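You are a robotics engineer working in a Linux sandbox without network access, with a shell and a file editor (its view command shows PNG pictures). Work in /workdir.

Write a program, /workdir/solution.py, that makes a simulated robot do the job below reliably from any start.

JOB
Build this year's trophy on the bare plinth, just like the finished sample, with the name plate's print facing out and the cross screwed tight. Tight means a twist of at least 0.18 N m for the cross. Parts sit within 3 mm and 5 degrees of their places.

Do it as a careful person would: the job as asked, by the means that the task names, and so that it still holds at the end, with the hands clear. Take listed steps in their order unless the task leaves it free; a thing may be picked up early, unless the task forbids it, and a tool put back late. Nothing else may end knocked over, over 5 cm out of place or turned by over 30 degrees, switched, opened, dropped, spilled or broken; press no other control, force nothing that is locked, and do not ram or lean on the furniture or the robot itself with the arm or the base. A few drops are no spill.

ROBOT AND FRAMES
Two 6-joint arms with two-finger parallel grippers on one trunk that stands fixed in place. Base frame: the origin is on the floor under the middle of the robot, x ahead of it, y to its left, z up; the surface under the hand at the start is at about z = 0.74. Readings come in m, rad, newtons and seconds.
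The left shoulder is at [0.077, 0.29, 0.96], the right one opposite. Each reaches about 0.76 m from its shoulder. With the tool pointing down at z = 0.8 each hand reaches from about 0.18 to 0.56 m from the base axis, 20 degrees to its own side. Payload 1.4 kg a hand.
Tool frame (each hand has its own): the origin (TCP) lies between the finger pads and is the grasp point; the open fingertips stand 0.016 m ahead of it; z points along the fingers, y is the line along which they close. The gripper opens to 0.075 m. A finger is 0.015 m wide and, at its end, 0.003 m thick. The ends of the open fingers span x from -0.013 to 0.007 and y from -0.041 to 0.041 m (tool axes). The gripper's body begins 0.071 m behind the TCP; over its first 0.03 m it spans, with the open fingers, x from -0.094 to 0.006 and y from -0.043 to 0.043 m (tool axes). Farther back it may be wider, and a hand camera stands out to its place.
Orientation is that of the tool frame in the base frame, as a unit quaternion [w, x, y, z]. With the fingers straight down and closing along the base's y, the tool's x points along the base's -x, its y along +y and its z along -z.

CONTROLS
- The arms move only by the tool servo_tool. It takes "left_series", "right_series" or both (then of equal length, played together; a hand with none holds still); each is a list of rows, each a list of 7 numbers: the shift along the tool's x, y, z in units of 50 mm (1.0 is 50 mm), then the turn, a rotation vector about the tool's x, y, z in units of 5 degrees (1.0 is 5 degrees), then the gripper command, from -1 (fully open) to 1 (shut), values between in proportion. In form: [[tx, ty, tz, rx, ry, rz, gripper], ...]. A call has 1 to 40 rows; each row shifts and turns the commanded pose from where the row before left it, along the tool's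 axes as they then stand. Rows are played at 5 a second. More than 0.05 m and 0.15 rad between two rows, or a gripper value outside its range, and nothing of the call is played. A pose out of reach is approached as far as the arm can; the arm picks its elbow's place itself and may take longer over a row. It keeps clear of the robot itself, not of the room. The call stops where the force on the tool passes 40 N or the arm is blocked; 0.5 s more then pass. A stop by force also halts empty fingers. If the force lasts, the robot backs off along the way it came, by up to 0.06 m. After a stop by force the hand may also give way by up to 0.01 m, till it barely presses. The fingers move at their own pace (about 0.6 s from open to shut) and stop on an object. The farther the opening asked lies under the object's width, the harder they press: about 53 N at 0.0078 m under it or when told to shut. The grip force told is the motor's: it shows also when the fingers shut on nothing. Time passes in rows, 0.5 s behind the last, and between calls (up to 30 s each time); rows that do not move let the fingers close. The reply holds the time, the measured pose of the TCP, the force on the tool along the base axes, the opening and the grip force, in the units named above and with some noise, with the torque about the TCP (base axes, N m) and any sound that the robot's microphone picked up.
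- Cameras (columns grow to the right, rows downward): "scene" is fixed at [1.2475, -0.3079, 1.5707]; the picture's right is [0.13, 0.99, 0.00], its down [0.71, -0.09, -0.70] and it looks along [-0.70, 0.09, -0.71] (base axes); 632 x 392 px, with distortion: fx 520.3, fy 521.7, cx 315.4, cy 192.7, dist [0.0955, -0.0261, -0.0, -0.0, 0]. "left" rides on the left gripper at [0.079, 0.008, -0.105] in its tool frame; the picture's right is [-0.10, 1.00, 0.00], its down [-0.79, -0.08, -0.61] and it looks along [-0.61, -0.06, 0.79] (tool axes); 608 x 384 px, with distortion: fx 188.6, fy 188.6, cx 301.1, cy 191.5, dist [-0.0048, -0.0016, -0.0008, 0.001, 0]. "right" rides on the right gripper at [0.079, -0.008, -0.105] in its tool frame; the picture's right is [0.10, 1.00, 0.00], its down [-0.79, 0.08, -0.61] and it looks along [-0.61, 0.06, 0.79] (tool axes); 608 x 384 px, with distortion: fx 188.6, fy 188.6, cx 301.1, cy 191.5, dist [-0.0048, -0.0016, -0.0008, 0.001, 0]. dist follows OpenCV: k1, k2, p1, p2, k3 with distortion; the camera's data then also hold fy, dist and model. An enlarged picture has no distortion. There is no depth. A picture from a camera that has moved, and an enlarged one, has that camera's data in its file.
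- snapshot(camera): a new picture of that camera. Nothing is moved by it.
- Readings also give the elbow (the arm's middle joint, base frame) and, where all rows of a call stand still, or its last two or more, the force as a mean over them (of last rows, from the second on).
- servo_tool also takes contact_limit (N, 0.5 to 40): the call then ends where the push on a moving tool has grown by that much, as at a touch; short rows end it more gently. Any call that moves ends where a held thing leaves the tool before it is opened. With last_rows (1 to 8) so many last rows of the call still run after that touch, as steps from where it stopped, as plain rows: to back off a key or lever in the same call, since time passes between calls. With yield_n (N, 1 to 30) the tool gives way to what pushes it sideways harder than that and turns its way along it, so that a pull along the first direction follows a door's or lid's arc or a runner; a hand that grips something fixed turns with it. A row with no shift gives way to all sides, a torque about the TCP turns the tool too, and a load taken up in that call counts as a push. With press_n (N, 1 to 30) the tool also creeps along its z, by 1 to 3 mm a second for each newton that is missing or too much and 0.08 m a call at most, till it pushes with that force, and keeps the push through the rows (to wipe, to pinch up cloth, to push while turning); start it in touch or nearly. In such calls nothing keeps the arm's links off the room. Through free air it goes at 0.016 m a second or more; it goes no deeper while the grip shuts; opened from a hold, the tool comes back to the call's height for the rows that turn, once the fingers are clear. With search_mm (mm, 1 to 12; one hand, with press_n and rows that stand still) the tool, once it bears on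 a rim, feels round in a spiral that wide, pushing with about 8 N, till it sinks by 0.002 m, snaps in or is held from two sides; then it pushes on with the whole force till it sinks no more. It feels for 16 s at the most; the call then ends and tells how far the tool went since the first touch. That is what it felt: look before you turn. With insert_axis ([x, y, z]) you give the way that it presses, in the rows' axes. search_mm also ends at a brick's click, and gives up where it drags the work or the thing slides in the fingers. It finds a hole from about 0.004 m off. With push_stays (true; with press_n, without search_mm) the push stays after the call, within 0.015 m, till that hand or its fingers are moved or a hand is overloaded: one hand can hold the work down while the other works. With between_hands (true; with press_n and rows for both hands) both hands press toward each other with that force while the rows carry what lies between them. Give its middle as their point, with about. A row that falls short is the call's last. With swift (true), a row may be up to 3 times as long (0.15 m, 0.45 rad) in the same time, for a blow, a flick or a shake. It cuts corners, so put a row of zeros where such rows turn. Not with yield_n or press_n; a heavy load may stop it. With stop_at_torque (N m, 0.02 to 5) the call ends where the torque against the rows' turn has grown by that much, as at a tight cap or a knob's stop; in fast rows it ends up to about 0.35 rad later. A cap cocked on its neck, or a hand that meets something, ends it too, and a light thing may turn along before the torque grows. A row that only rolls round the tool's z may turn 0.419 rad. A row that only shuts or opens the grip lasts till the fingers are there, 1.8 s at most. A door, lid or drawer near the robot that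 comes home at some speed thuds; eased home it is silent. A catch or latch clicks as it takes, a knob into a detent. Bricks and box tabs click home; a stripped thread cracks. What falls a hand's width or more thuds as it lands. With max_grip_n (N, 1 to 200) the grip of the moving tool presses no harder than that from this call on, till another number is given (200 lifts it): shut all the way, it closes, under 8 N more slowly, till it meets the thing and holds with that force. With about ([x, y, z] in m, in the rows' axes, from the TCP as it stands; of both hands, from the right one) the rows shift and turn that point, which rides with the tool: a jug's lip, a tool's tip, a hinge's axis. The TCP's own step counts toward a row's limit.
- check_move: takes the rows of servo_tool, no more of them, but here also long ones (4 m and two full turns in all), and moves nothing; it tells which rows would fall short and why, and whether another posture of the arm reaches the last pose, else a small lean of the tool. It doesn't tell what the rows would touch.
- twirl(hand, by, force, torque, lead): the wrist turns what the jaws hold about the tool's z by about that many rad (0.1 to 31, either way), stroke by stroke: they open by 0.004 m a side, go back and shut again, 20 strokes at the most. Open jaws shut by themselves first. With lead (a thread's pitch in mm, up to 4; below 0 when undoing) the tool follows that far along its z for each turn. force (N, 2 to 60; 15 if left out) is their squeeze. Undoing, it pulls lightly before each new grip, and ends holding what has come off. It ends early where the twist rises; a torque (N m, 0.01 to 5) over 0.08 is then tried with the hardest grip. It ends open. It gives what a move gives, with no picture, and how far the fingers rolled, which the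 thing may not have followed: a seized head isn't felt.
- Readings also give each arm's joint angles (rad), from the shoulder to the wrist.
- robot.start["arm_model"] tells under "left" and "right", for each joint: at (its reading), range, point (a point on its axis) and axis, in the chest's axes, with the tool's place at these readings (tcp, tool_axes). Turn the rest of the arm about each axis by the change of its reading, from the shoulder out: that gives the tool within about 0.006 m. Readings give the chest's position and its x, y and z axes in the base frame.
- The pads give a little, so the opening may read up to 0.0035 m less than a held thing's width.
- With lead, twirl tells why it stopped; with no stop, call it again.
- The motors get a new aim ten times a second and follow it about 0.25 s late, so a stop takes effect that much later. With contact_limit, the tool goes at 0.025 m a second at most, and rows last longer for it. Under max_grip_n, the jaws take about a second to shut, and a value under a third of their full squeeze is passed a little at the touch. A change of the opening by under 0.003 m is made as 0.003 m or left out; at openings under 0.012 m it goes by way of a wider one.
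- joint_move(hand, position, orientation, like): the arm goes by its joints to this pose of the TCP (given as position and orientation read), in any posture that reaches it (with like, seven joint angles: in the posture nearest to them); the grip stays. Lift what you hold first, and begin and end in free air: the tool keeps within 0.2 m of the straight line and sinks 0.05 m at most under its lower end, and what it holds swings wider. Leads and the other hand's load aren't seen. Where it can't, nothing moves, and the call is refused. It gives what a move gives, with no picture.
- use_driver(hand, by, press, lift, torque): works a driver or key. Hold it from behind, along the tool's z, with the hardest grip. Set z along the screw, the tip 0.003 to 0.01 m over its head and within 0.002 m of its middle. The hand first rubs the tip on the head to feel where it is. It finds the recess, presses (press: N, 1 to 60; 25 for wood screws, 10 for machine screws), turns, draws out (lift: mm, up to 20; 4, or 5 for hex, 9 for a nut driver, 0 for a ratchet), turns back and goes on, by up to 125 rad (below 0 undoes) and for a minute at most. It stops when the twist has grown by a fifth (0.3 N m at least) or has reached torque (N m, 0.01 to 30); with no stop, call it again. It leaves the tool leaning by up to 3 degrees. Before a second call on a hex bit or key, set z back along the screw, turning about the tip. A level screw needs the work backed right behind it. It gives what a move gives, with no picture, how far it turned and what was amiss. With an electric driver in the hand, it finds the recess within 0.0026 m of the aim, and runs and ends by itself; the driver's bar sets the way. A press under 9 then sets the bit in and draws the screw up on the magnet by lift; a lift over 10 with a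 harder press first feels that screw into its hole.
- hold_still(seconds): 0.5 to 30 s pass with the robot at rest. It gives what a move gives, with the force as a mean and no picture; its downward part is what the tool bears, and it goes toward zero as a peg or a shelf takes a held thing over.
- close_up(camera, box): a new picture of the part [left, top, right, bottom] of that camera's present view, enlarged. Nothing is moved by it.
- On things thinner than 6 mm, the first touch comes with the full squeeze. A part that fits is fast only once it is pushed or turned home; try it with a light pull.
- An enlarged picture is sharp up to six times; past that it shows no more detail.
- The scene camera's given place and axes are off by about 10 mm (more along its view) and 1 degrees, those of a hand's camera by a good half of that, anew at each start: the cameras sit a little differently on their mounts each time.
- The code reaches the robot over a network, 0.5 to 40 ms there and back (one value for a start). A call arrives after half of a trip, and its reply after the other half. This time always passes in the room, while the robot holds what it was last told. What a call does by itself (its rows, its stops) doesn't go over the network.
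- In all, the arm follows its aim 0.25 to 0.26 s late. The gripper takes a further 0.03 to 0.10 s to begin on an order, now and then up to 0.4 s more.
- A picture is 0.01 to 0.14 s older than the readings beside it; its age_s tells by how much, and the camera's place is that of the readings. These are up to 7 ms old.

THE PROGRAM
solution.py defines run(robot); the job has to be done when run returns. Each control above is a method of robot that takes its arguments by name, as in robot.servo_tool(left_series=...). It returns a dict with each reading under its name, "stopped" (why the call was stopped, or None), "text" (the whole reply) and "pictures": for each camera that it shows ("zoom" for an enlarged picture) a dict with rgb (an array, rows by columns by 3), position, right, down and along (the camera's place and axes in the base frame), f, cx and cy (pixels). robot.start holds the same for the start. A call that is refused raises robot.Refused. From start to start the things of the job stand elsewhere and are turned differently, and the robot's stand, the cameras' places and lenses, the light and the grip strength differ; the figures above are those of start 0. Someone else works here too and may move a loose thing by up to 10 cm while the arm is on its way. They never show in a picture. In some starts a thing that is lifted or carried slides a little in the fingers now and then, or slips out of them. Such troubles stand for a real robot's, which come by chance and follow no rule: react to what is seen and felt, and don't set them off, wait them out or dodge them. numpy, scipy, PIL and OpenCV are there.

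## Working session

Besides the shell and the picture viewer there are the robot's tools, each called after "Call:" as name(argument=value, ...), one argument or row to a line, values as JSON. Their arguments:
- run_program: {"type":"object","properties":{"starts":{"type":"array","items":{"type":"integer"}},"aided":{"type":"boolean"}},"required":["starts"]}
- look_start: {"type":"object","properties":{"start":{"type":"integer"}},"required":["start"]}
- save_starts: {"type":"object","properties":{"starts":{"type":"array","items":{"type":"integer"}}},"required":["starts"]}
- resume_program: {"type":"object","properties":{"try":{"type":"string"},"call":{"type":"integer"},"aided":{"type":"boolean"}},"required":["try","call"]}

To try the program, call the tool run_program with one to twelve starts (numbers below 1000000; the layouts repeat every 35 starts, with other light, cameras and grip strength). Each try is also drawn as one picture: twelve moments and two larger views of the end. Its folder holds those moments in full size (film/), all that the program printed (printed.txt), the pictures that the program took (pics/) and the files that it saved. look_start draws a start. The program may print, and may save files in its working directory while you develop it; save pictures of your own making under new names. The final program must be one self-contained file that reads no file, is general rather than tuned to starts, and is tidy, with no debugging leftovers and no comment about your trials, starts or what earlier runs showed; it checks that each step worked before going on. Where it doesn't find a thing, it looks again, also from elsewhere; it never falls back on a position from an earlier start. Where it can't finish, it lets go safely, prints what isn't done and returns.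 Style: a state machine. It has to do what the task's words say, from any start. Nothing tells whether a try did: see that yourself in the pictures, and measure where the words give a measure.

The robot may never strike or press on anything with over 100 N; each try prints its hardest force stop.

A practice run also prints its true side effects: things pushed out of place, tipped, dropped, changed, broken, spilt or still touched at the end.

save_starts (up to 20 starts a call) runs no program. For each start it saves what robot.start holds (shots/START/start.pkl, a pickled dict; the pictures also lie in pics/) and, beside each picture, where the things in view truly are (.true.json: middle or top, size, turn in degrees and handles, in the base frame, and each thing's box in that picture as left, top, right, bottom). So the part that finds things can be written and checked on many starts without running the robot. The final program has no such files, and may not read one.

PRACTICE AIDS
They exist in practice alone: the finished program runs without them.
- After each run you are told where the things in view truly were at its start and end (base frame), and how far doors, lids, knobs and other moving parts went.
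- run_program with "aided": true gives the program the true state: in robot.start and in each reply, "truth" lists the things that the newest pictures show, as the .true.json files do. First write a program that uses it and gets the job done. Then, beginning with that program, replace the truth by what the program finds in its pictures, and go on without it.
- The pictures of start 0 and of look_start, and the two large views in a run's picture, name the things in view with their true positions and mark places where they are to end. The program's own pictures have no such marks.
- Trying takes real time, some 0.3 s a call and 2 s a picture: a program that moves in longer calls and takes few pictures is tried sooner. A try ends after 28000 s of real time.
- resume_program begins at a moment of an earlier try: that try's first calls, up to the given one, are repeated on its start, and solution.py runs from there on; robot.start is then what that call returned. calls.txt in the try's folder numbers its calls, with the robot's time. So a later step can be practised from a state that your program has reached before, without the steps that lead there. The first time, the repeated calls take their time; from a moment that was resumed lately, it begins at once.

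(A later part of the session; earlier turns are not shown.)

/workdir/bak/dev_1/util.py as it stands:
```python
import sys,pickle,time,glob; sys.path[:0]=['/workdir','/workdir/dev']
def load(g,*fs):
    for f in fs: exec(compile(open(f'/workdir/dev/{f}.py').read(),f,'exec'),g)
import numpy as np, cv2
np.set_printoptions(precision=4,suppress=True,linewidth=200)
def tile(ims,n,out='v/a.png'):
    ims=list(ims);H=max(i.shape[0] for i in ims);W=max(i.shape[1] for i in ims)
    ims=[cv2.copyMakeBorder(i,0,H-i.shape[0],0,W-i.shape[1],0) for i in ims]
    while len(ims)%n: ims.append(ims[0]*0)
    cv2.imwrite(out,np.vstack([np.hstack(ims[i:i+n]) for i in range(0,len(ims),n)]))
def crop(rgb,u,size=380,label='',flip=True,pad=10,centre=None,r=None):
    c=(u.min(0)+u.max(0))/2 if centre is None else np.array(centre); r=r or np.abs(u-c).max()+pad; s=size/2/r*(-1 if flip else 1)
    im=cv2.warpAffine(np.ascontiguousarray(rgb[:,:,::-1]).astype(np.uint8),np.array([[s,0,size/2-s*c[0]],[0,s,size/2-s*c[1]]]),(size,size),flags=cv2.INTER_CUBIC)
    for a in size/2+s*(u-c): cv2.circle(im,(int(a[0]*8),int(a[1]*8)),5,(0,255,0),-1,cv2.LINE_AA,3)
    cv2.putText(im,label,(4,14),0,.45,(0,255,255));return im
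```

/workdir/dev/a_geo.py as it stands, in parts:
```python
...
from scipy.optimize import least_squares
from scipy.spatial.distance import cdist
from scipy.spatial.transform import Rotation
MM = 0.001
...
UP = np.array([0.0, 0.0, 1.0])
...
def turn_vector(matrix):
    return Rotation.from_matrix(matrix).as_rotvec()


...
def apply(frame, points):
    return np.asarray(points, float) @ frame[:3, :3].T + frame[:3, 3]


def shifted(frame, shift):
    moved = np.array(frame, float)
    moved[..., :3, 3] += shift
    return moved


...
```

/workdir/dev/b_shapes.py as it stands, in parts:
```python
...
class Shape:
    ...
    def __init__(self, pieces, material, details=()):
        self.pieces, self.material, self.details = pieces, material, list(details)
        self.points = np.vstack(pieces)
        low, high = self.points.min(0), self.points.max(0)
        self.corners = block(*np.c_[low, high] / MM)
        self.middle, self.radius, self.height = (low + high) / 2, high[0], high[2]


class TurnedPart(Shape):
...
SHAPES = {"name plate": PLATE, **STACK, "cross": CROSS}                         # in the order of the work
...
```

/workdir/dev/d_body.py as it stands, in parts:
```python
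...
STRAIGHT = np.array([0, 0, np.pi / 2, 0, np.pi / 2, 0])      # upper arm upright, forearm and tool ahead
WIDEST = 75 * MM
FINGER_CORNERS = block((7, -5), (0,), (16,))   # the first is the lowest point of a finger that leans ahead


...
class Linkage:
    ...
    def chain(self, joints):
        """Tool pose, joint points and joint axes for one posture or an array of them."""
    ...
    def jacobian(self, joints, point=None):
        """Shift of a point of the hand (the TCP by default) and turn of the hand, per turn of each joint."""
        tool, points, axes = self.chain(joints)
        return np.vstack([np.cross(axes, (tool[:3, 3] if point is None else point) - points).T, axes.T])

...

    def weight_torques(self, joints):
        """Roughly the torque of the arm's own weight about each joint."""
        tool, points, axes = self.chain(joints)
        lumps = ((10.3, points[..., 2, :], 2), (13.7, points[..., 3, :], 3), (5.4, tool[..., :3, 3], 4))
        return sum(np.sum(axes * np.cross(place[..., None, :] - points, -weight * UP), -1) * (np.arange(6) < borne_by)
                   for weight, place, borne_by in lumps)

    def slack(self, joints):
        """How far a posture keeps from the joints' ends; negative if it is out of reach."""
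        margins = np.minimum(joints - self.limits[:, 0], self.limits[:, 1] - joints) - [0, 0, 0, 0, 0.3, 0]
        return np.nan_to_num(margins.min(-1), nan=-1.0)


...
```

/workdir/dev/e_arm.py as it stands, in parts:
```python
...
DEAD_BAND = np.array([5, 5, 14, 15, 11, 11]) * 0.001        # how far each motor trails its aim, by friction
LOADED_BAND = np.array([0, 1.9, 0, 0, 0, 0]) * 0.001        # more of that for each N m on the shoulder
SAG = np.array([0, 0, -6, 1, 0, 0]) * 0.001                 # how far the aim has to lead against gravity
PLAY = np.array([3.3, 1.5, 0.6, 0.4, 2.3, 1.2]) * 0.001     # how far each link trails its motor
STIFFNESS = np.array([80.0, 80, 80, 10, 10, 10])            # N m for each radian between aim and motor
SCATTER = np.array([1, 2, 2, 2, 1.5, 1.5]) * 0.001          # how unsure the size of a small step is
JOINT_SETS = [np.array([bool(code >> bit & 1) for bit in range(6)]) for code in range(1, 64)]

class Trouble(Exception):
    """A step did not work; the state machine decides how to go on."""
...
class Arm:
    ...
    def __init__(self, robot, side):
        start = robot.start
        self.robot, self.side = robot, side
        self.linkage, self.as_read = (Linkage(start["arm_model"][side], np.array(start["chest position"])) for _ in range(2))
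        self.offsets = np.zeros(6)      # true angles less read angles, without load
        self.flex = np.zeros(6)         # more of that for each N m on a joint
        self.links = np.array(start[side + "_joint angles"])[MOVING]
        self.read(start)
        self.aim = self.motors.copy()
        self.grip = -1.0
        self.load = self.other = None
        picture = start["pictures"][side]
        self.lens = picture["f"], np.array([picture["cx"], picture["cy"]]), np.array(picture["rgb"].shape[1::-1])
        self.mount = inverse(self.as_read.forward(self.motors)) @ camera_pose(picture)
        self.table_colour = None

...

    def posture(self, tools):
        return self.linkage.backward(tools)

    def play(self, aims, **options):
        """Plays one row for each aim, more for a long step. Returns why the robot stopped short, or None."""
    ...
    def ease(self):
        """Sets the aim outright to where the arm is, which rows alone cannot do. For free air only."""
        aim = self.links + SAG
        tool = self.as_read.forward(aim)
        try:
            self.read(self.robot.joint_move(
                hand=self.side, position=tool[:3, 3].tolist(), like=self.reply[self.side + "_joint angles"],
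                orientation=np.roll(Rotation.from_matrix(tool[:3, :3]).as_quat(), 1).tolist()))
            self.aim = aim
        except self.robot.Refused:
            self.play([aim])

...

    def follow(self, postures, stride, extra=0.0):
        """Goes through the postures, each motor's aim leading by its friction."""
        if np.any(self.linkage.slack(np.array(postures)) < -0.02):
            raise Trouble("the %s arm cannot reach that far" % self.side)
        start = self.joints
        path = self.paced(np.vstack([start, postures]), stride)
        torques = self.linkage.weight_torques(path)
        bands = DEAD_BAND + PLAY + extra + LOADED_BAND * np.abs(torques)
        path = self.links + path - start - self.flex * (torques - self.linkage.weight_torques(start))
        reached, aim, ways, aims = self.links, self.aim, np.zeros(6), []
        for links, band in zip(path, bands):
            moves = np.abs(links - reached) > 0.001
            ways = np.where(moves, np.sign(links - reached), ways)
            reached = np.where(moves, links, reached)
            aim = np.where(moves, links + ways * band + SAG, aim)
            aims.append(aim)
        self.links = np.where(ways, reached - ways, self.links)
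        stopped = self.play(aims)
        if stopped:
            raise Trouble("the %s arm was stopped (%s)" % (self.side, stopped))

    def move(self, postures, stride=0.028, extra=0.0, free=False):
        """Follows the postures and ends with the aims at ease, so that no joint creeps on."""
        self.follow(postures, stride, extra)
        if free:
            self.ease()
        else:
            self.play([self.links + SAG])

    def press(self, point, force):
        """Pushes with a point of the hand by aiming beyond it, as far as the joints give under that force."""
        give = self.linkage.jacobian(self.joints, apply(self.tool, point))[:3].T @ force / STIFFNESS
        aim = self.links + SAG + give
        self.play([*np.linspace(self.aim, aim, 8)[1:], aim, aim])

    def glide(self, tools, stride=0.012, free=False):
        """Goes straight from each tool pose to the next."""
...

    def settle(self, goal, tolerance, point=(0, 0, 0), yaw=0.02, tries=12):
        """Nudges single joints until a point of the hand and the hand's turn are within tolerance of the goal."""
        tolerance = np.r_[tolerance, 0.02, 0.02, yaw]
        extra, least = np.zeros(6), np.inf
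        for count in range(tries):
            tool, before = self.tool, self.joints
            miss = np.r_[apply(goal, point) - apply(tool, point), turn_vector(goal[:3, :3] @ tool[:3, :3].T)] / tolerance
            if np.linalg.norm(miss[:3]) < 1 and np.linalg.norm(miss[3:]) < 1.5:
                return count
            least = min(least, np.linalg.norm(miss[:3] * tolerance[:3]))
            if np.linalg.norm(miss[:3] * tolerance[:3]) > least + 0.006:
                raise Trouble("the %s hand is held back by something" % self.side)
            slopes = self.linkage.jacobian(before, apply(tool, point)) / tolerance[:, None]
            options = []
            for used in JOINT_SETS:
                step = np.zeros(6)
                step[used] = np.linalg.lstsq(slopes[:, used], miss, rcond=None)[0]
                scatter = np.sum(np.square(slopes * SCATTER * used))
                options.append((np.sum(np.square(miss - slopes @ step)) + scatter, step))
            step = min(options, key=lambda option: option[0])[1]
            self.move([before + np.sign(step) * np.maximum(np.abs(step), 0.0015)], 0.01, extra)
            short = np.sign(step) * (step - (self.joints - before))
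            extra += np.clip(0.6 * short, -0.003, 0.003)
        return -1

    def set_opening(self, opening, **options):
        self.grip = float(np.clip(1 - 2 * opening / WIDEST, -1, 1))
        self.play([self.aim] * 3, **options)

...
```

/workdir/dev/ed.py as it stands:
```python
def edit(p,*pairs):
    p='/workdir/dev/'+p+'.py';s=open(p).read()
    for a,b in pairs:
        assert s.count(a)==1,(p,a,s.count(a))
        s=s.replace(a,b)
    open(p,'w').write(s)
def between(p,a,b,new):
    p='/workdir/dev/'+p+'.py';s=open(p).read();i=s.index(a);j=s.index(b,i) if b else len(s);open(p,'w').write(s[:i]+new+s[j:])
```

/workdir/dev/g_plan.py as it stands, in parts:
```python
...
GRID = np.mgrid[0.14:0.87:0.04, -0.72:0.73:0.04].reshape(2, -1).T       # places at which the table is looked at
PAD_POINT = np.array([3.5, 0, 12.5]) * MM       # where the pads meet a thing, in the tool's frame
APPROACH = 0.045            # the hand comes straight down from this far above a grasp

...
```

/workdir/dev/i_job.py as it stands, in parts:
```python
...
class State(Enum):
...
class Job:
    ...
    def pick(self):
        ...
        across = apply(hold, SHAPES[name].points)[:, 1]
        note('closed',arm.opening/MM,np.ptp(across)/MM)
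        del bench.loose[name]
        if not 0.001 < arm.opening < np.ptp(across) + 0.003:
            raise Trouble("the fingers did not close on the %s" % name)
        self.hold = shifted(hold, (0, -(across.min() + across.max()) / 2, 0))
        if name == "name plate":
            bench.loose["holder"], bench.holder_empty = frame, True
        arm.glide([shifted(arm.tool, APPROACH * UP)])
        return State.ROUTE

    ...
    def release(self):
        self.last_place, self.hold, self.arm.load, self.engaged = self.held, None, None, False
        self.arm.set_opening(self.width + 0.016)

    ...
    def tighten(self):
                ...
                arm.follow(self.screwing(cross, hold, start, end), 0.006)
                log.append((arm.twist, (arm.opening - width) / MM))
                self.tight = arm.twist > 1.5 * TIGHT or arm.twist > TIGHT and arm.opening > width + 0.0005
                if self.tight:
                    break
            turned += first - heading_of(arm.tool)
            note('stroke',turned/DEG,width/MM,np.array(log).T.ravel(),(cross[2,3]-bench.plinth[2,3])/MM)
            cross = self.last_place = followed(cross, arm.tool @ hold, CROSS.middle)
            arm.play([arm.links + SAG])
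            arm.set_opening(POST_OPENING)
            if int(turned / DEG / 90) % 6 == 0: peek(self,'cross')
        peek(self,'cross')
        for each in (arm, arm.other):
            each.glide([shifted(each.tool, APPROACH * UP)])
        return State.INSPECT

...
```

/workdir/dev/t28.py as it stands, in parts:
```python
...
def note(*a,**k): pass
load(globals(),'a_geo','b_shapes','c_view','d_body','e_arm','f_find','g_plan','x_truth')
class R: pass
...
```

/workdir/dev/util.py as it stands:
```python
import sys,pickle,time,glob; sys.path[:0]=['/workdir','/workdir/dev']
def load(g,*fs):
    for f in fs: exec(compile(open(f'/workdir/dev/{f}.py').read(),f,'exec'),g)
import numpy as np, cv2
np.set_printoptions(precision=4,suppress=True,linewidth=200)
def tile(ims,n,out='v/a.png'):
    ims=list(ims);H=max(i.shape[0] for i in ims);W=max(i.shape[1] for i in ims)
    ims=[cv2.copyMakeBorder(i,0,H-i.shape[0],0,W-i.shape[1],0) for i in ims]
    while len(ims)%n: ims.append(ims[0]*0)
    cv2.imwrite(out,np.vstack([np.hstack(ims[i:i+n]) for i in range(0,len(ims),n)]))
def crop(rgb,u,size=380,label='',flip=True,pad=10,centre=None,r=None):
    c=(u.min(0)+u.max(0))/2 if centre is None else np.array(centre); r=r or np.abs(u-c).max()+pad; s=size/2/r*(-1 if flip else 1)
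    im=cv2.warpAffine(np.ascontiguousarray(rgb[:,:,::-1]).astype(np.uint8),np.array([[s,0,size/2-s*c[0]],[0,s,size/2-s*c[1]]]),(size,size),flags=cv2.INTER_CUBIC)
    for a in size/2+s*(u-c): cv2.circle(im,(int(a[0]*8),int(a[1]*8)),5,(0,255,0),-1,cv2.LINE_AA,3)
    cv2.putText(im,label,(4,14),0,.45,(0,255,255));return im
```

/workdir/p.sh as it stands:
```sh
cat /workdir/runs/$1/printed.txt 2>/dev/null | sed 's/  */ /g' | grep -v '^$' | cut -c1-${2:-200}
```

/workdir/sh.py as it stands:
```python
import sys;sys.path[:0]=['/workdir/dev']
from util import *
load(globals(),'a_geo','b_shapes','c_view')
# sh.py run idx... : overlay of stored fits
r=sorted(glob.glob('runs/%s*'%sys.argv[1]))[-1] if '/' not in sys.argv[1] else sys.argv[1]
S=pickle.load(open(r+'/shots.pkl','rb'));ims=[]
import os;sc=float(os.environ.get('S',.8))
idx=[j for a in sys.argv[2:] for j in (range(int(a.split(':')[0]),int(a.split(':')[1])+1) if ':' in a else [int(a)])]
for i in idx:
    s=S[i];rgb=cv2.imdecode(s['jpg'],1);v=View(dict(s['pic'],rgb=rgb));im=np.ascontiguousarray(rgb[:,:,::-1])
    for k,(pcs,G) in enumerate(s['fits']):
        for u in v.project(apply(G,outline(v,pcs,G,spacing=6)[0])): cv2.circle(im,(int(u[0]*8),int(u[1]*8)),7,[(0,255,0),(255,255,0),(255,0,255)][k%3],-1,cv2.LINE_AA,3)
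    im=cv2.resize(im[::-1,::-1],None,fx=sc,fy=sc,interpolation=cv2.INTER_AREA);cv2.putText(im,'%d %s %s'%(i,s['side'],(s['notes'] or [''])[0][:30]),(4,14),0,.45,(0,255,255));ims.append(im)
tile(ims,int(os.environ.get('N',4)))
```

```bash
cd /workdir && cp -r dev bak/dev_2 && python3 - <<'EOF'
import sys;sys.path.insert(0,'dev')
from ed import *
edit('d_body',('''    def weight_torques(self, joints):
        """Roughly the torque of the arm's own weight about each joint."""
        tool, points, axes = self.chain(joints)
        lumps = ((10.3, points[..., 2, :], 2), (13.7, points[..., 3, :], 3), (5.4, tool[..., :3, 3], 4))
''','''    def weight_torques(self, joints, load=None):
        """Roughly the torque about each joint of the arm's own weight, or else of a load between the pads."""
        tool, points, axes = self.chain(joints)
        lumps = ((10.3, points[..., 2, :], 2), (13.7, points[..., 3, :], 3), (5.4, tool[..., :3, 3], 4))
        if load is not None:
            lumps = ((load, tool[..., :3, :] @ np.r_[PAD_POINT, 1], 6),)
'''),("WIDEST = 75 * MM\n","WIDEST = 75 * MM\nPAD_POINT = np.array([3.5, 0, 12.5]) * MM      # where the pads meet a thing, in the tool's frame\n"))
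edit('g_plan',("PAD_POINT = np.array([3.5, 0, 12.5]) * MM       # where the pads meet a thing, in the tool's frame\n",""))
edit('a_geo',("from scipy.spatial.distance","from scipy.spatial import ConvexHull\nfrom scipy.spatial.distance"))
edit('b_shapes',("        self.middle, self.radius, self.height = (low + high) / 2, high[0], high[2]\n",
"        self.middle, self.radius, self.height = (low + high) / 2, high[0], high[2]\n        self.weight = sum(ConvexHull(piece).volume for piece in pieces) * (2600 if material == \"white\" else 8000) * 9.8\n"))
edit('e_arm',("SCATTER = np.array([1, 2, 2, 2, 1.5, 1.5]) * 0.001          #","SCATTER = np.array([1.5, 2.5, 2, 2, 1.2, 1.5]) * 0.001      #"),
("        self.load = self.other = None\n","        self.weight = 0.0               # of what it holds\n        self.load = self.other = None\n"),
('''    def posture(self, tools):''','''    def sag(self, postures):
        """How far the aim has to lead against gravity."""
        return SAG - self.linkage.weight_torques(postures, self.weight) / STIFFNESS

    def band(self, postures):
        """How far the aim has to lead against friction and play."""
        return DEAD_BAND + PLAY + LOADED_BAND * np.abs(self.linkage.weight_torques(postures))

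    @property
    def easy_aim(self):
        """The aim under which no joint creeps on."""
        return self.links + self.sag(self.joints)

    def posture(self, tools):'''),
("        aim = self.links + SAG\n        tool","        aim = self.easy_aim\n        tool"),
("def follow(self, postures, stride, extra=0.0):","def follow(self, postures, stride):"),
('''        torques = self.linkage.weight_torques(path)
        bands = DEAD_BAND + PLAY + extra + LOADED_BAND * np.abs(torques)
        path = self.links + path - start - self.flex * (torques - self.linkage.weight_torques(start))
        reached, aim, ways, aims = self.links, self.aim, np.zeros(6), []
        for links, band in zip(path, bands):
''','''        bending = self.flex * (self.linkage.weight_torques(path) - self.linkage.weight_torques(start))
        reached, lead, ways, aims = self.links, np.zeros(6), np.zeros(6), []
        for links, band, sag in zip(self.links + path - start - bending, self.band(path), self.sag(path)):
'''),
('''            aim = np.where(moves, links + ways * band + SAG, aim)
            aims.append(aim)
''','''            aims.append(reached + ways * band + sag)
'''),("reached, lead, ways, aims = self.links, np.zeros(6), np.zeros(6), []","reached, ways, aims = self.links, np.zeros(6), []"),
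('''    def move(self, postures, stride=0.028, extra=0.0, free=False):''','''    def move(self, postures, stride=0.028, free=False):'''),
("self.follow(postures, stride, extra)","self.follow(postures, stride)"),
("            self.play([self.links + SAG])\n\n    def press","            self.play([self.easy_aim])\n\n    def press"),
("aim = self.links + SAG + give","aim = self.easy_aim + give"))
between('e_arm',"    def settle(","    def set_opening",'''    def settle(self, goal, tolerance, point=(0, 0, 0), yaw=0.02):
        """Nudges single joints until a point of the hand and the hand's turn are within tolerance of the goal.

        The aim of a joint that sticks leads a little more each time.
        """
        tolerance = np.r_[tolerance, 0.02, 0.02, yaw]
        ways, leads = np.zeros(6), np.zeros(6)
        for count in range(30):
            tool, joints, step = self.tool, self.joints, np.zeros(6)
            miss = np.r_[apply(goal, point) - apply(tool, point), turn_vector(goal[:3, :3] @ tool[:3, :3].T)] / tolerance
            if np.linalg.norm(miss[:3]) > (0.8 if ways.any() else 1) or np.linalg.norm(miss[3:]) > 1.5:
                slopes = self.linkage.jacobian(joints, apply(tool, point)) / tolerance[:, None]
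                steps = np.array([np.linalg.lstsq(slopes * used, miss, rcond=None)[0] * used for used in JOINT_SETS])
                costs = np.sum((miss - steps @ slopes.T) ** 2, 1) + JOINT_SETS @ np.sum((slopes * SCATTER) ** 2, 0)
                step = steps[np.argmin(costs)]
            elif not ways.any():
                return count
            leads = np.where(np.sign(step) * ways > 0, leads + 0.0025, -0.002)
            ways = np.sign(step)
            if leads.max() > 0.025 or self.linkage.slack(joints + step) < -0.02:
                raise Trouble("the %s hand is held back by something" % self.side)
            aim = self.easy_aim + step + ways * (self.band(joints) + leads)
            self.play(np.linspace(self.aim, aim, 2 + int(np.abs(step).max() / 0.012))[1:])
        self.play([self.easy_aim])
        return -1

''')
edit('e_arm',("JOINT_SETS = [np.array([bool(code >> bit & 1) for bit in range(6)]) for code in range(1, 64)]","JOINT_SETS = np.arange(1, 64)[:, None] >> np.arange(6) & 1"))
edit('i_job',("arm.play([arm.links + SAG])","arm.play([arm.easy_aim])"),
("        arm.glide([shifted(arm.tool, APPROACH * UP)])\n        return State.ROUTE","        arm.weight = SHAPES[name].weight\n        arm.glide([shifted(arm.tool, APPROACH * UP)])\n        weigh(arm,name)\n        return State.ROUTE"),
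("        self.last_place, self.hold, self.arm.load, self.engaged = self.held, None, None, False\n","        self.last_place, self.hold, self.engaged = self.held, None, False\n        self.arm.load, self.arm.weight = None, 0.0\n"))
EOF
cat >> dev/x_dev.py <<'EOF'
def weigh(A,name):
    if not WEIGH: return
    A.ease();q=A.joints;r=[]
    for s in (1,-1,1,-1,1,-1):
        A.follow([q+s*np.array([0,0,.012,.02,0,0])],.01);A.play([A.aim]*2);r.append(A.aim-A.motors-SAG)
    A.move([q]);g=-A.linkage.weight_torques(q,1.)/STIFFNESS
    print('   weigh',name,'model %.2f'%A.weight,'J3,J4:',(np.mean(r,0)/g)[2:4])
WEIGH=True
EOF
grep -n "SAG" dev/[a-i]_*.py | cut -c1-140; cat dev/c_view.py
```

```text
dev/e_arm.py:6:ARMS_DISAGREE = 0.015       # how far the two arms' notions of one place may differ
dev/e_arm.py:9:SAG = np.array([0, 0, -6, 1, 0, 0]) * 0.001                 # how far the aim has to lead against gravity
dev/e_arm.py:94:        return SAG - self.linkage.weight_torques(postures, self.weight) / STIFFNESS
dev/e_arm.py:241:        return (gaps - radii).min(1) - ARMS_DISAGREE

# ---------------------------------------------------------------- pictures

class View:
    """An enlarged (distortion-free) picture, its lens and its material maps."""

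    def __init__(self, picture, camera=None, table_colour=None):
        self.camera = camera
        self.rgb = picture["rgb"].astype(np.float32)
        self.height, self.width = self.rgb.shape[:2]
        self.focal = picture["f"]
        self.centre = np.array([picture["cx"], picture["cy"]])
        logs = np.log(cv2.GaussianBlur(self.rgb, (0, 0), 0.9) + 6.0)
        green, blue, light = logs[..., 1] - logs[..., 0], logs[..., 2] - logs[..., 1], logs[..., 1]
        reddish = (green < -0.42) & (blue > -0.5) & (logs[..., 0] > 3.7)
        if reddish.mean() > 0.15 or table_colour is None:
            table_colour = [float(np.median(m[reddish])) for m in (green, blue, light)] if reddish.any() \
                else [-0.68, -0.12, 4.2]
        self.table_colour = table_colour
        green, blue, light = (m - c for m, c in zip((green, blue, light), table_colour))
        brass, yellow = ramp(-blue, 0.25, 0.55), ramp(-blue, 0.14, 0.26)
        grey = ramp(green, 0.17, 0.37) * (1 - brass)
        bright = ramp(light, 0.15, 0.45)
        self.maps = {"brass": brass, "yellow": yellow, "grey": grey, "white": grey * ramp(light, 0.0, 0.3),
                     "dark": np.maximum(grey * (1 - bright), ramp(-light, 0.45, 0.8)),
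                     "table": (1 - yellow) * (1 - grey)}

    def project(self, points):
        return points[..., :2] / np.maximum(points[..., 2:], 0.005) * self.focal + self.centre

    def ray(self, pixel):
        return np.r_[(np.asarray(pixel) - self.centre) / self.focal, 1.0]

    def on_plane(self, pixel, height):
        """Where the ray through a pixel meets a level plane; far away if it does not."""
        ray = self.camera[:3, :3] @ self.ray(pixel)
        return self.camera[:3, 3] + ray * (height - self.camera[2, 3]) / min(ray[2], -0.02)

    def contains(self, pixels, margin=0.0):
        return np.all((pixels > margin) & (pixels < [self.width - 1 - margin, self.height - 1 - margin]), axis=-1)

    def across(self, image, pixels, normals, offsets):
        """Samples of an image along the normals through the pixels."""
        at = (pixels[:, None] + offsets[None, :, None] * normals[:, None]).astype(np.float32)
        return cv2.remap(image, at[..., 0], at[..., 1], cv2.INTER_LINEAR, borderMode=cv2.BORDER_REPLICATE)

    def material_edges(self, pixels, normals, material, reach):
        """Offsets at which a material ends along each normal, and how clearly it does."""
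        band = int(np.clip(reach // 2, 2, 6))
        offsets = np.arange(-reach - band, reach + band) + 0.5
        sums = np.cumsum(np.pad(self.across(self.maps[material], pixels, normals, offsets), ((0, 0), (1, 0))), 1)
        step = (2 * sums[:, band:-band] - sums[:, :-2 * band] - sums[:, 2 * band:]) / band
        places = np.arange(-reach, reach + 1)
        best = np.argmax(step * (1 - 0.3 * np.abs(places) / reach), 1)
        return places[best].astype(float), step[np.arange(len(best)), best]

    def colour_edges(self, pixels, normals, reach):
        """Sub-pixel offsets of the strongest colour step along each normal, and its clarity."""
        offsets = np.arange(-reach - 2, reach + 2.01, 0.5)
        colours = self.across(self.rgb, pixels, normals, offsets)
        smooth = (colours[:, :-2] + colours[:, 1:-1] + colours[:, 2:]) / 3
        step = np.linalg.norm(smooth[:, 4:] - smooth[:, :-4], axis=2)
        places = offsets[3:-3]
        best = 1 + np.argmax((step * (1 - 0.4 * np.abs(places) / reach))[:, 1:-1], 1)
        before, peak, after = (step[np.arange(len(best)), best + k] for k in (-1, 0, 1))
        fraction = np.clip((before - after) / np.minimum(2 * (before - 2 * peak + after), -1e-3), -1, 1)
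        return places[best] + 0.5 * fraction, np.clip((peak - 4) / 16, 0, 1)


def ramp(values, low, high):
    return np.clip((values - low) / (high - low), 0, 1).astype(np.float32)


def hull_of(view, points):
    """Indices and pixels of the convex outline of camera-frame points, with its outward normals."""
    pixels = view.project(points)
    order = cv2.convexHull(pixels.astype(np.float32), returnPoints=False, clockwise=False).ravel()
    sides = np.roll(pixels[order], -1, 0) - pixels[order]
    lengths = np.maximum(np.linalg.norm(sides, axis=1), 1e-9)
    return order, pixels[order], np.c_[sides[:, 1], -sides[:, 0]] / lengths[:, None], lengths


def within(hull, pixels, margin=0.0):
    _, corners, normals, _ = hull
    return np.all(pixels @ normals.T - np.sum(corners * normals, 1) < margin, axis=1)


def outline(view, pieces, frame, covers=(), spacing=3.0):
    """Points on the visible silhouette of a union of convex pieces (in their own frame) and their normals.

    frame takes the pieces into the camera's frame; covers are pieces that hide them, already in that frame.
    """
    hulls = [hull_of(view, apply(frame, piece)) for piece in pieces]
    points, normals, owners = [], [], []
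    for index, (piece, (order, _, outward, lengths)) in enumerate(zip(pieces, hulls)):
        ends = np.cumsum(lengths)
        at = np.arange(0.5, ends[-1], max(spacing, ends[-1] / 600))
        side = np.searchsorted(ends, at)
        share = (1 - (ends[side] - at) / lengths[side])[:, None]
        points.append(piece[order[side]] * (1 - share) + piece[np.roll(order, -1)[side]] * share)
        normals.append(outward[side])
        owners.append(np.full(len(at), index))
    points, normals, owners = np.vstack(points), np.vstack(normals), np.concatenate(owners)
    pixels = view.project(apply(frame, points))
    keep = view.contains(pixels, 3)
    for index, hull in enumerate(hulls):
        keep &= (owners == index) | ~within(hull, pixels + 0.3 * normals)
    for cover in covers:
        keep &= ~within(hull_of(view, cover), pixels, 2 + view.focal * 0.004)
    return points[keep], normals[keep]


def blobs(mask, least):
    """The mask of each connected patch that has at least so many pixels."""
    count, labels, stats, _ = cv2.connectedComponentsWithStats(mask.astype(np.uint8))
    return [labels == index for index in range(1, count) if stats[index, cv2.CC_STAT_AREA] >= least]


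def grown(mask, by):
    size = 2 * abs(by) + 1
    return (cv2.dilate if by > 0 else cv2.erode)(mask.astype(np.uint8), np.ones((size, size), np.uint8)) > 0


def centroid(mask):
    moments = cv2.moments(mask.astype(np.uint8))
    return np.array([moments["m10"], moments["m01"]]) / max(moments["m00"], 1)


def silhouette(view, pieces, frame):
    mask = np.zeros((view.height, view.width), np.uint8)
    for piece in pieces:
        corners = np.clip(hull_of(view, apply(frame, piece))[1], -4000, 4000)
        cv2.fillConvexPoly(mask, np.round(corners * 8).astype(np.int32), 1, shift=3)
    return mask > 0


def sighted(view, features, frame, angle):
    """Swings a guessed pose about the camera, by at most an angle, to where its outline best meets its material.

    Returns how well it meets there, and that pose.
    """
    reach = int(np.clip(angle * view.focal, 4, 400))
    step = max(1, reach // 40)
    shifts = np.arange(-(reach // step), reach // step + 1)
    total = np.zeros((len(shifts), len(shifts)))
    for pieces, material in features:
        small = cv2.resize(view.maps[material], None, fx=1 / step, fy=1 / step, interpolation=cv2.INTER_AREA)
        margin = len(shifts) // 2
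        mask = np.zeros(np.array(small.shape) + 2 * margin, np.uint8)
        for piece in pieces:
            corners = np.clip(hull_of(view, apply(frame, piece))[1] / step + margin, -4000, 4000)
            cv2.fillConvexPoly(mask, np.round(corners * 8).astype(np.int32), 1, shift=3)
        ring = np.ones((7, 7), np.uint8)
        inner, outer = mask - cv2.erode(mask, ring), cv2.dilate(mask, ring) - mask
        template = (inner / max(inner.sum(), 1) - outer / max(outer.sum(), 1)).astype(np.float32)
        total += cv2.matchTemplate(np.pad(small - 0.5, 2 * margin), template, cv2.TM_CCORR)
    total *= 1 - 0.25 * np.hypot(*np.meshgrid(shifts, shifts)) * step / reach
    row, column = np.unravel_index(np.argmax(total), total.shape)
    middle = np.clip(view.project(apply(frame, np.vstack(features[0][0]).mean(0))), 0, [view.width, view.height])
    before, after = unit(view.ray(middle)), unit(view.ray(middle + step * shifts[[column, row]]))
    return total.max() / len(features), pose(turn(np.cross(before, after))) @ frame


class Fit:
    """A shape's pose in the camera's frame, fitted to the edges in one or more views from one place.

    features: (view, convex pieces, material or None, covers) for each outline that is to be matched.
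    spread: how far the guess may be off, along and about the shape's own axes.
    """

    def __init__(self, features, guess, spread, reaches=(24, 12, 6, -3, -2)):
        self.frame, self.support, self.error = guess, 0.0, np.inf
        self.covariance = np.diag(np.square(spread))
        change = np.zeros(6)
        for reach in reaches:
            matches = [self.match(*feature, reach) for feature in features]
            if sum(np.count_nonzero(match[-1] > 0.3) for match in matches) < 12:
                self.support = 0.0
                return
            for _ in range(4):
                slopes, misses, weights = (np.concatenate(part) for part in
                                           zip(*(self.linearise(*match) for match in matches)))
                scale = max(0.6, abs(reach) / 4)
                trust = weights / (1 + (misses / scale) ** 2) ** 2 / (2.5 * scale) ** 2
                information = (slopes.T * trust) @ slopes + np.diag(1 / np.square(spread))
                change += np.linalg.solve(information, (slopes.T * trust) @ misses - change / np.square(spread))
                self.frame = guess @ pose(turn(change[3:]), change[:3])
        self.covariance = np.linalg.inv(information)
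        close = (np.abs(misses) < 1.2) & (weights > 0.3)
        self.support = float(close.mean())
        self.error = float(np.sqrt(np.mean(misses[close] ** 2))) if close.any() else np.inf

    def match(self, view, pieces, material, covers, reach):
        """Positive reaches look for the end of the material, negative ones for the exact colour step."""
        points, normals = outline(view, pieces, self.frame, covers)
        pixels = view.project(apply(self.frame, points))
        if not len(points):
            offsets = weights = np.zeros(0)
        elif reach > 0 and material:
            offsets, weights = view.material_edges(pixels, normals, material, reach)
            weights = np.where(weights > 0.3, weights, 0.0)
        else:
            offsets, weights = view.colour_edges(pixels, normals, abs(reach))
        return view, points, normals, pixels + offsets[:, None] * normals, weights

    def linearise(self, view, points, normals, targets, weights):
        seen = apply(self.frame, points)
        depth = np.maximum(seen[:, 2:], 0.005)
        along = view.focal / depth * np.c_[normals, -np.sum(normals * seen[:, :2], 1) / depth[:, 0]]
        along = along @ self.frame[:3, :3]
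        return np.c_[along, np.cross(points, along)], np.sum((targets - view.project(seen)) * normals, 1), weights
```

```bash
cd /workdir && cat dev/f_find.py; sh p.sh 034_start1 230 | sed -n '/START_CROSS/,$p' | head -60
```

```text
# ---------------------------------------------------------------- finding things in pictures

def twist(frame):
    return np.concatenate([frame[..., :3, 3], turn_vector(frame[..., :3, :3])], -1)


def nudged(frame, change):
    return frame @ pose(turn(change[3:]), change[:3])


def fit_fingers(view, opening, mount):
    """The tool's pose in its camera's frame."""
    pieces = fingers(opening)
    roots = [apply(inverse(mount), block((-90, 15), (-80, 80), (-22, -60)))]
    _, frame = sighted(view, [(pieces[:6], "dark")], inverse(mount), 0.15)
    swing = frame @ mount
    guess = pose(inverse(mount)[:3, :3], frame[:3, 3])
    return Fit([(view, pieces[:6], "dark", [apply(swing, root) for root in roots])], guess, [0.01] * 6)


def front_of_plinth(built):
    """The brass at the plinth's front: the slot's rim, and the plate once it stands in it."""
    return SLOT_RIM + ([apply(goal_on_plinth("name plate"), PLATE_TOP)] if "name plate" in built else [])


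def fit_plinth(view, guess, shift, tilt, covers=(), built=()):
    """The plinth's pose in the camera's frame, from a guess that may be off by a shift and a tilt."""
    spread, swing = [shift] * 3 + [tilt] * 3, 2 * (shift / np.linalg.norm(guess[:3, 3]) + tilt)
    front, fits = front_of_plinth(built), []
    stack = [np.vstack(placed(name)) for name in built if name != "name plate"]

    def hidden(frame, pieces):
        return list(covers) + [apply(frame, piece) for piece in stack + pieces]

    for body, reaches in (([(PLINTH_BLOCK, "dark")], (10, 5, -3)), ([], (-20, -14, -8, -5)), ([(PLINTH_FACE, "grey")], (4, -4))):
        _, frame = sighted(view, body + [(front, "brass")], guess, swing)
        if shift > 0.004:
            frame = Fit([(view, *mark, hidden(frame, front[1:])) for mark in body] + [(view, front, "brass", hidden(frame, []))],
                        frame, spread, (30, 15, 8)).frame
        marks = [(view, pieces, material, hidden(frame, front[1:] + ROD))
                 for pieces, material in ((PLINTH_FACE, None), (SLOT_RIM, "brass"), (SLOT, None))]
        frame = Fit(marks[:2], frame, spread, reaches).frame
        fits.append(Fit(marks + [(view, ROD + ROD_TIP, None, hidden(frame, front[1:]))], frame, spread, (-4, -3, -2)))
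        if fits[-1].support > 0.93:
            break
    return max(fits, key=lambda fit: fit.support)


def share(view, material, pieces, frame):
    """How much of a shape's silhouette shows a material."""
    mask = silhouette(view, pieces, frame)
    return float(view.maps[material][mask].mean()) if mask.any() else 0.0


def dark_blocks(view, table):
    """Places of the dark patches on the table that are about as large as a plinth, nearest first."""
    places = []
    for blob in blobs(grown(grown(view.maps["dark"] > 0.5, -1), 1), 150):
        place = view.on_plane(centroid(blob), table + 0.02)
        size = silhouette(view, PLINTH_BLOCK, inverse(view.camera) @ pose(None, place + 0.01 * UP)).sum()
        if 0.3 * size < blob.sum() < 2.8 * size and view.maps["table"][grown(blob, 4) & ~grown(blob, 2)].mean() > 0.5:
            places.append(place)
    return sorted(places, key=np.linalg.norm)


def first_plinth_fit(view, place, built=()):
    """Fits a plinth that is turned any way; None unless it fits well and its rod is as bare or as full as told."""
    guesses = [inverse(view.camera) @ pose(turn([0, 0, yaw]), place + 0.01 * UP) @ pose(None, (0.008, 0, 0))
               for yaw in np.arange(0, 360, 15) * DEG]
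    marks = [(PLINTH_BLOCK, "dark"), (front_of_plinth(built), "brass")]
    ranked = sorted((sighted(view, marks, guess, 0.1) for guess in guesses), key=lambda found: -found[0])
    fit = max((fit_plinth(view, frame, 0.015, 0.04, (), built) for _, frame in ranked[:3]), key=lambda fit: fit.support)
    shown = [share(view, STACK[name].material, placed(name), fit.frame) > 0.4 for name in ("round foot", "cone", "crown")]
    note('first',place,fit.support,shown,fit=(PLINTH_BLOCK,fit.frame))
    return fit if fit.support > (0.65 if built else 0.85) and shown[1] == ("cone" in built) and shown[2] >= ("crown" in built) else None


class Calibration:
    """Fits the arms' errors and the plinth's pose to sightings of the plinth.

    The values: for each arm six joint offsets, the flex of three joints and six for its camera's mount;
    then two for the tilt of the robot's stand and four for the plinth.
    """

    USUAL = np.r_[np.zeros(6), 0.001, 0.003, 0.005]
    SPREAD = np.array([0.02, 0.02, 0.02, 0.05, 0.04, 0.04, 0.001, 0.004, 0.008])

    def __init__(self, arms, table):
        self.arms, self.table = arms, table
        self.hands, self.sightings = {}, {arm: [] for arm in arms}
        self.values = np.r_[np.tile(np.r_[self.USUAL, np.zeros(6)], 2), np.zeros(6)]
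        self.plinth = None

    @staticmethod
    def whitener(fit, shift, tilt):
        return np.linalg.inv(np.linalg.cholesky(fit.covariance + np.diag([shift ** 2] * 3 + [tilt ** 2] * 3)))

    def add_fingers(self, arm, fit):
        self.hands[arm] = fit.frame, self.whitener(fit, 0.0001, 0.002)
        arm.mount = inverse(fit.frame)

    def add_plinth(self, arm, fit):
        if self.plinth is None:
            seen = arm.camera @ fit.frame
            self.values[32:] = *seen[:2, 3], self.table + PLINTH_HEIGHT, bearing(seen[:3, 0])
        self.sightings[arm].append((arm.links.copy(), inverse(fit.frame), self.whitener(fit, 0.0006, 0.003)))
        self.values = least_squares(self.misses, self.values, loss="soft_l1", f_scale=2, x_scale=0.01, max_nfev=25).x
        self.adopt(self.values)

    def adopt(self, values):
        middle = np.mean([arm.linkage.base for arm in self.arms], 0)
        for arm, own in zip(self.arms, values[:30].reshape(2, 15)):
            arm.offsets, arm.flex = own[:6], np.r_[0, own[6:9], 0, 0]
            arm.mount = inverse(nudged(self.hands[arm][0], own[9:]))
            arm.linkage.stand = pose(turn([*values[30:32], 0]), middle) @ pose(None, -middle)
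        self.plinth = standing(*values[32:])

    def sighting_misses(self, arm):
        if not self.sightings[arm]:
            return np.zeros((0, 6))
        links, unseen, whiteners = map(np.array, zip(*self.sightings[arm]))
        errors = unseen @ np.linalg.inv(arm.linkage.forward(arm.bent(links)) @ arm.mount) @ self.plinth
        return (whiteners @ twist(errors)[..., None])[..., 0]

    def misses(self, values):
        self.adopt(values)
        rows = [values[30:32] / 0.03, [(values[34] - self.table - PLINTH_HEIGHT) / 0.005]]
        for arm, own in zip(self.arms, values[:30].reshape(2, 15)):
            rows += [(own[:9] - self.USUAL) / self.SPREAD, self.hands[arm][1] @ own[9:], self.sighting_misses(arm).ravel()]
        return np.concatenate(rows)

    def agreeing(self, arm):
        """How many of an arm's sightings the fitted model explains."""
        return int(np.sum(np.linalg.norm(self.sighting_misses(arm), axis=1) < 8))


def fit_thing(view, shape, guess, shift, tilt, covers=()):
    """A thing's pose in the camera's frame, from a guess that may be off by a shift and a tilt."""
    spread = [shift] * 3 + [*np.broadcast_to(tilt, 3)]
    middle = apply(guess, shape.middle)
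    _, swung = sighted(view, [(shape.pieces, shape.material)], guess, 1.5 * shift / np.linalg.norm(middle))
    found = shifted(guess, apply(swung, shape.middle) - middle)
    outer = [(view, shape.pieces, shape.material, covers)]
    features = outer + [(view, [detail], None, covers) for detail in shape.details
                        if -unit(middle) @ guess[:3, 2] > 0.15]
    starts = [guess, found, Fit(outer, found, spread, (16, 8)).frame]
    return max((Fit(features, start, spread, (-7, -5, -3, -2)) for start in starts), key=lambda fit: fit.support)


def patches(view, least):
    """The patches of yellow and white in a view, with their holes filled."""
    mask = grown(grown(view.maps["yellow"] + view.maps["white"] > 0.5, 1), -1).astype(np.uint8)
    cv2.drawContours(mask, cv2.findContours(mask, cv2.RETR_EXTERNAL, cv2.CHAIN_APPROX_SIMPLE)[0], -1, 1, cv2.FILLED)
    return blobs(mask, least)


def identify(view, patch, table, names, covers):
    """Which of the named things lies on the table where a patch is, and its pose; None unless one clearly fits best."""
    into, middle, ranked = inverse(view.camera), centroid(patch), []
    white, occupied = view.maps["yellow"][patch].mean() < 0.3, patch | (view.maps["table"] < 0.5)
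    for name, rest in ((name, rest) for name in names if (AT_REST[name].material == "white") == white for rest in rests(name)):
        shape = AT_REST[name]
        height = table + apply(rest, shape.middle)[2]
        place = view.on_plane(middle, height)
        frame = shifted(rest, (*place[:2], table))
        mask = silhouette(view, shape.pieces, into @ frame)
        if 0.4 * patch.sum() < mask.sum() < 2.5 * patch.sum():
            frame = shifted(frame, place - view.on_plane(centroid(mask), height))
            mask = silhouette(view, shape.pieces, into @ frame)
            ranked.append((np.sum(mask & occupied) / np.sum(mask | patch), name, frame))
    found, tried = {}, Counter()
    for _, name, frame in sorted(ranked, key=lambda guess: -guess[0]):
        if tried[name] < 3 and tried.total() < 6:
            tried[name] += 1
            fit = fit_thing(view, AT_REST[name], into @ frame, 0.004, looseness(name, frame, 0.1), covers)
            mask = silhouette(view, AT_REST[name].pieces, fit.frame)
            score = min(np.sum(mask & occupied) / np.sum(mask | patch), fit.support)
            if name not in found or score > found[name][0]:
                found[name] = score, name, frame, view.camera @ fit.frame
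    best = sorted(found.values(), key=lambda guess: -guess[0])
    if best: note('identify',[(f[1],round(float(f[0]),2)) for f in best[:2]],fit=(AT_REST[best[0][1]].pieces,into@best[0][3]))
    if not best or best[0][0] < max([0.75] + [guess[0] + 0.1 for guess in best[1:]]):
        return None
    _, name, frame, seen = best[0]
    height, middle = apply(frame, AT_REST[name].middle)[2], apply(seen, AT_REST[name].middle)
    frame = followed(frame, seen, AT_REST[name].middle)
    return name, shifted(frame, view.on_plane(view.project(apply(into, middle)), height) - middle)


def looseness(name, frame, yaw):
    """How far a resting thing may be turned from a guess, about each of its own axes."""
    return 0.01 + yaw * np.abs(frame[2, :3]) * (name not in STACK or abs(frame[2, 2]) < 0.95)


def followed(frame, seen, middle):
    """A resting pose, moved and turned about the upright to where its thing was seen."""
    turned = pose(turn(turn_vector(seen[:3, :3] @ frame[:3, :3].T) * UP) @ frame[:3, :3])
    return shifted(turned, apply(seen, middle) - apply(turned, middle))


def fit_rod(view, frame, lowest, reach, covers=()):
    """Moves a guess of the plinth's pose sideways until the bare part of its rod meets two straight edges."""
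    step, axis, tip = 0.1 * MM, frame[:3, 2], apply(frame, ROD_LENGTH * UP)
    side = unit(np.cross(axis, tip))
    depths = np.arange(3 * MM, ROD_LENGTH - lowest, 0.25 * MM)
    middles = view.project(tip - depths[:, None] * axis)
    visible = view.contains(middles, 3)
    for cover in covers:
        visible &= ~within(hull_of(view, cover), middles)
    depths = depths[visible]
    if len(depths) < 8:
        raise Trouble("the rod is hidden")
    width, count = round(2 * ROD_RADIUS / step), int((reach + ROD_RADIUS) / step) + 8
    best = (-1.0, None)
    for slant in np.arange(-0.03, 0.0301, max(0.002, 0.2 * MM / np.ptp(depths))):
        offsets = np.arange(-count, count + 1) * step + slant * (depths[:, None] - depths.mean())
        at = view.project(tip - depths[:, None, None] * axis + offsets[..., None] * side).astype(np.float32)
        strip = cv2.blur(cv2.remap(view.rgb, at[..., 0], at[..., 1], cv2.INTER_LINEAR, None, cv2.BORDER_REPLICATE), (1, 21))
        steep = np.linalg.norm(strip[:, 2:] - strip[:, :-2], axis=2)
        edges = cv2.dilate(ramp(steep - cv2.blur(steep, (15, 1)), 0.5, 5), np.ones((1, 3)))
        scores = np.sqrt(edges[:, width:] * edges[:, :-width]).mean(0)
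        if scores.max() > best[0]:
            best = scores.max(), slant, (np.argmax(scores) + 1 + width / 2 - count) * step
    score, slant, offset = best
    pivot, lean = tip - depths.mean() * axis, turn(slant * np.cross(side, axis))
    guess = pose(lean, pivot - lean @ pivot + offset * side) @ frame
    bare = np.vstack([circle(ROD_RADIUS, ROD_LENGTH - depth) for depth in depths[[0, -1]]])
    fit = Fit([(view, [bare], None, covers)], guess, [0.003] * 3 + [0.01] * 3, (-3, -2))
    fit.score = score
    return fit


def fit_tip(view, frame, reach, covers=()):
    """Moves a guess of the plinth's pose until the top of its full stack, and then the rod's tip, meet their edges."""
    neck, crown = placed("neck"), placed("crown")
    middle = apply(frame, neck[0].mean(0))
    _, swung = sighted(view, [(neck, "brass")], frame, 1.5 * reach / np.linalg.norm(middle))
    frame = shifted(frame, apply(swung, neck[0].mean(0)) - middle)
    stack = Fit([(view, neck + crown, None, covers)], frame, [0.003] * 3 + [0.004] * 3, (-9, -7, -5, -4))
    covers = list(covers) + [apply(stack.frame, piece * [0.85, 0.85, 1] - 0.0015 * UP) for piece in crown[-2:]]
    tip = Fit([(view, ROD_TIP, None, covers)], stack.frame, [0.0008] * 3 + [0.0005] * 3, (-5, -4, -3, -2))
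    note('tip',stack.support,tip.support,twist(inverse(stack.frame)@tip.frame)/MM)
    return tip if tip.support > 0.6 else stack
985[194] == START_CROSS cross
988[195] measure cross 0.99 0.93 [-0. 0.1 -0.1 -7.2 -2.8 1.2]
988[195] watch 192 2.55 [ 0.25 -0.09 -0.07] 70.38
991[196] plinth 0.99 [ 0.85 0.07 -1.12 -0.71 -2.68 1.48]
994[197] tip 0.67 0.61 [-0.11 0.03 0.06 -0. -0.01 0. ]
994[197] right 1.00 [-0.1 -0.5 0.2 -2.3 1.8 5.8] rod 0.61 0.75 -1.20
995[198] tip 0.28 0.53 [ 0.07 0.03 0.2 -0. 0. -0. ]
995[198] left 0.96 [ 2.2 -0. -0.6 13.3 -0.2 3.1] rod 0.28 -2.05 1.88
Trouble in START_CROSS: the cross or the rod was not found in the left picture
995[198] == RECOVER cross
999[198] == ROUTE cross
1000[199] measure cross 0.99 0.93 [ 0.1 0.5 -0.2 1.9 -1.1 -3.6]
1000[199] == START_CROSS cross
1005[200] measure cross 1.00 0.94 [ 0. 0. -0. 0.3 -0.3 -0.9]
1005[200] watch 199 2.79 [ 0.28 -0.08 -0.1 ] 70.38
1008[201] plinth 0.93 [-3.31 0.84 3.6 -4.71 12.59 -1.51]
1011[202] tip 0.69 0.76 [-0.2 0.04 0.11 -0. -0.01 0. ]
1011[202] right 1.00 [-0.1 -0.6 0.2 -3. 1.5 4. ] rod 0.76 2.22 -1.44
1012[203] tip 0.29 0.00 [0. 0. 0. 0. 0. 0.]
1012[203] left 0.99 [ 2.6 1.3 -1. 14.6 0.5 2.1] rod 0.29 -2.32 1.43
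Trouble in START_CROSS: the cross or the rod was not found in the left picture
1012[203] == RECOVER cross
1016[203] == ROUTE cross
1017[204] measure cross 0.99 0.93 [ 0. 0.5 -0.2 3.1 -0.8 -3.6]
1017[204] == START_CROSS cross
1022[205] measure cross 1.00 0.93 [ 0. 0. -0. 0.3 -0.7 -1.6]
1022[205] watch 216 2.67 [ 0.27 -0.1 -0.12] 70.38
1025[206] plinth 0.99 [ 0.1 -1.61 -0.75 -1.78 -1.81 -1.37]
1028[207] tip 0.70 0.84 [-0.2 0.02 0.16 -0. -0.01 0. ]
1028[207] right 1.00 [-0.1 -0.5 0.2 -2.2 1.8 4.2] rod 0.84 3.64 -1.13
1029[208] tip 0.76 0.00 [0. 0. 0. 0. 0. 0.]
1029[208] left 0.91 [ 2.4 1.2 -0.5 5.2 2.5 1.9] rod 0.76 -1.89 1.33
1029[208] sight [-4.01 -0.53] 5.79 tilt [1.48 0.87]
1053[208] settle [ 4.23 0.58 -1.75] -1
1054[209] tip 0.84 0.00 [0. 0. 0. 0. 0. 0.]
1054[209] right 0.92 [ -0.2 -1. 0.1 -25.5 6.8 2.5] rod 0.84 0.25 0.34
1055[210] tip 0.88 0.00 [0. 0. 0. 0. 0. 0.]
1055[210] left 0.96 [ 2. 0.8 -2.5 13.9 4.9 1.4] rod 0.88 0.36 0.14
1055[210] sight [-0.13 0.43] -1.26 tilt [-0.27 0.25]
1077[210] settle [ 0.34 -0.39 5.3 ] 11
1078[211] tip 0.86 0.00 [0. 0. 0. 0. 0. 0.]
1078[211] right 0.96 [-0.2 -0.2 -0.1 -9. 6.3 -0.9] rod 0.86 -0.10 0.42
1079[212] tip 0.22 0.00 [0. 0. 0. 0. 0. 0.]
1079[212] left 0.98 [ 3.4 0.1 -2. 13.4 0.2 5.3] rod 0.22 0.98 -0.74
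Trouble in START_CROSS: the cross or the rod was not found in the left picture
1079[212] == RECOVER cross
1083[212] == ROUTE cross
1084[213] measure cross 1.00 0.92 [ 0.1 0.8 -0.3 5.2 -1.3 -6.7]
1084[213] == SET_DOWN cross
1084[213] relay [ 0.4 -0.21 0.75] -8.26 17.17
1089[214] measure cross 0.97 0.95 [ 0. 0. 0. 4.6 1.2 -3.4]
1096[216] identify [('cross', 0.96)]
1096[216] == CHOOSE cross
1096[216] == PICK cross
1096[216] pick cross right -12.00 17.81 1.52 0.05
1101[218] measure cross 0.98 0.94 [ 0.1 -1.3 1. -0.3 -4.4 -0.3]
1104[219] measure cross 0.97 0.95 [-0. 0.2 -0.8 -1.7 5.1 -0.8]
1109[219] closed 29.10 29.71
1111[219] == ROUTE cross
1112[220] measure cross 0.96 0.95 [ 0.1 -0.9 0.1 1.2 -3.5 2.1]
```

```bash
cd /workdir && S=.6 N=3 python3 sh.py runs/034_start1 197 198 203 208 210 212
```

```text
(no output)
```

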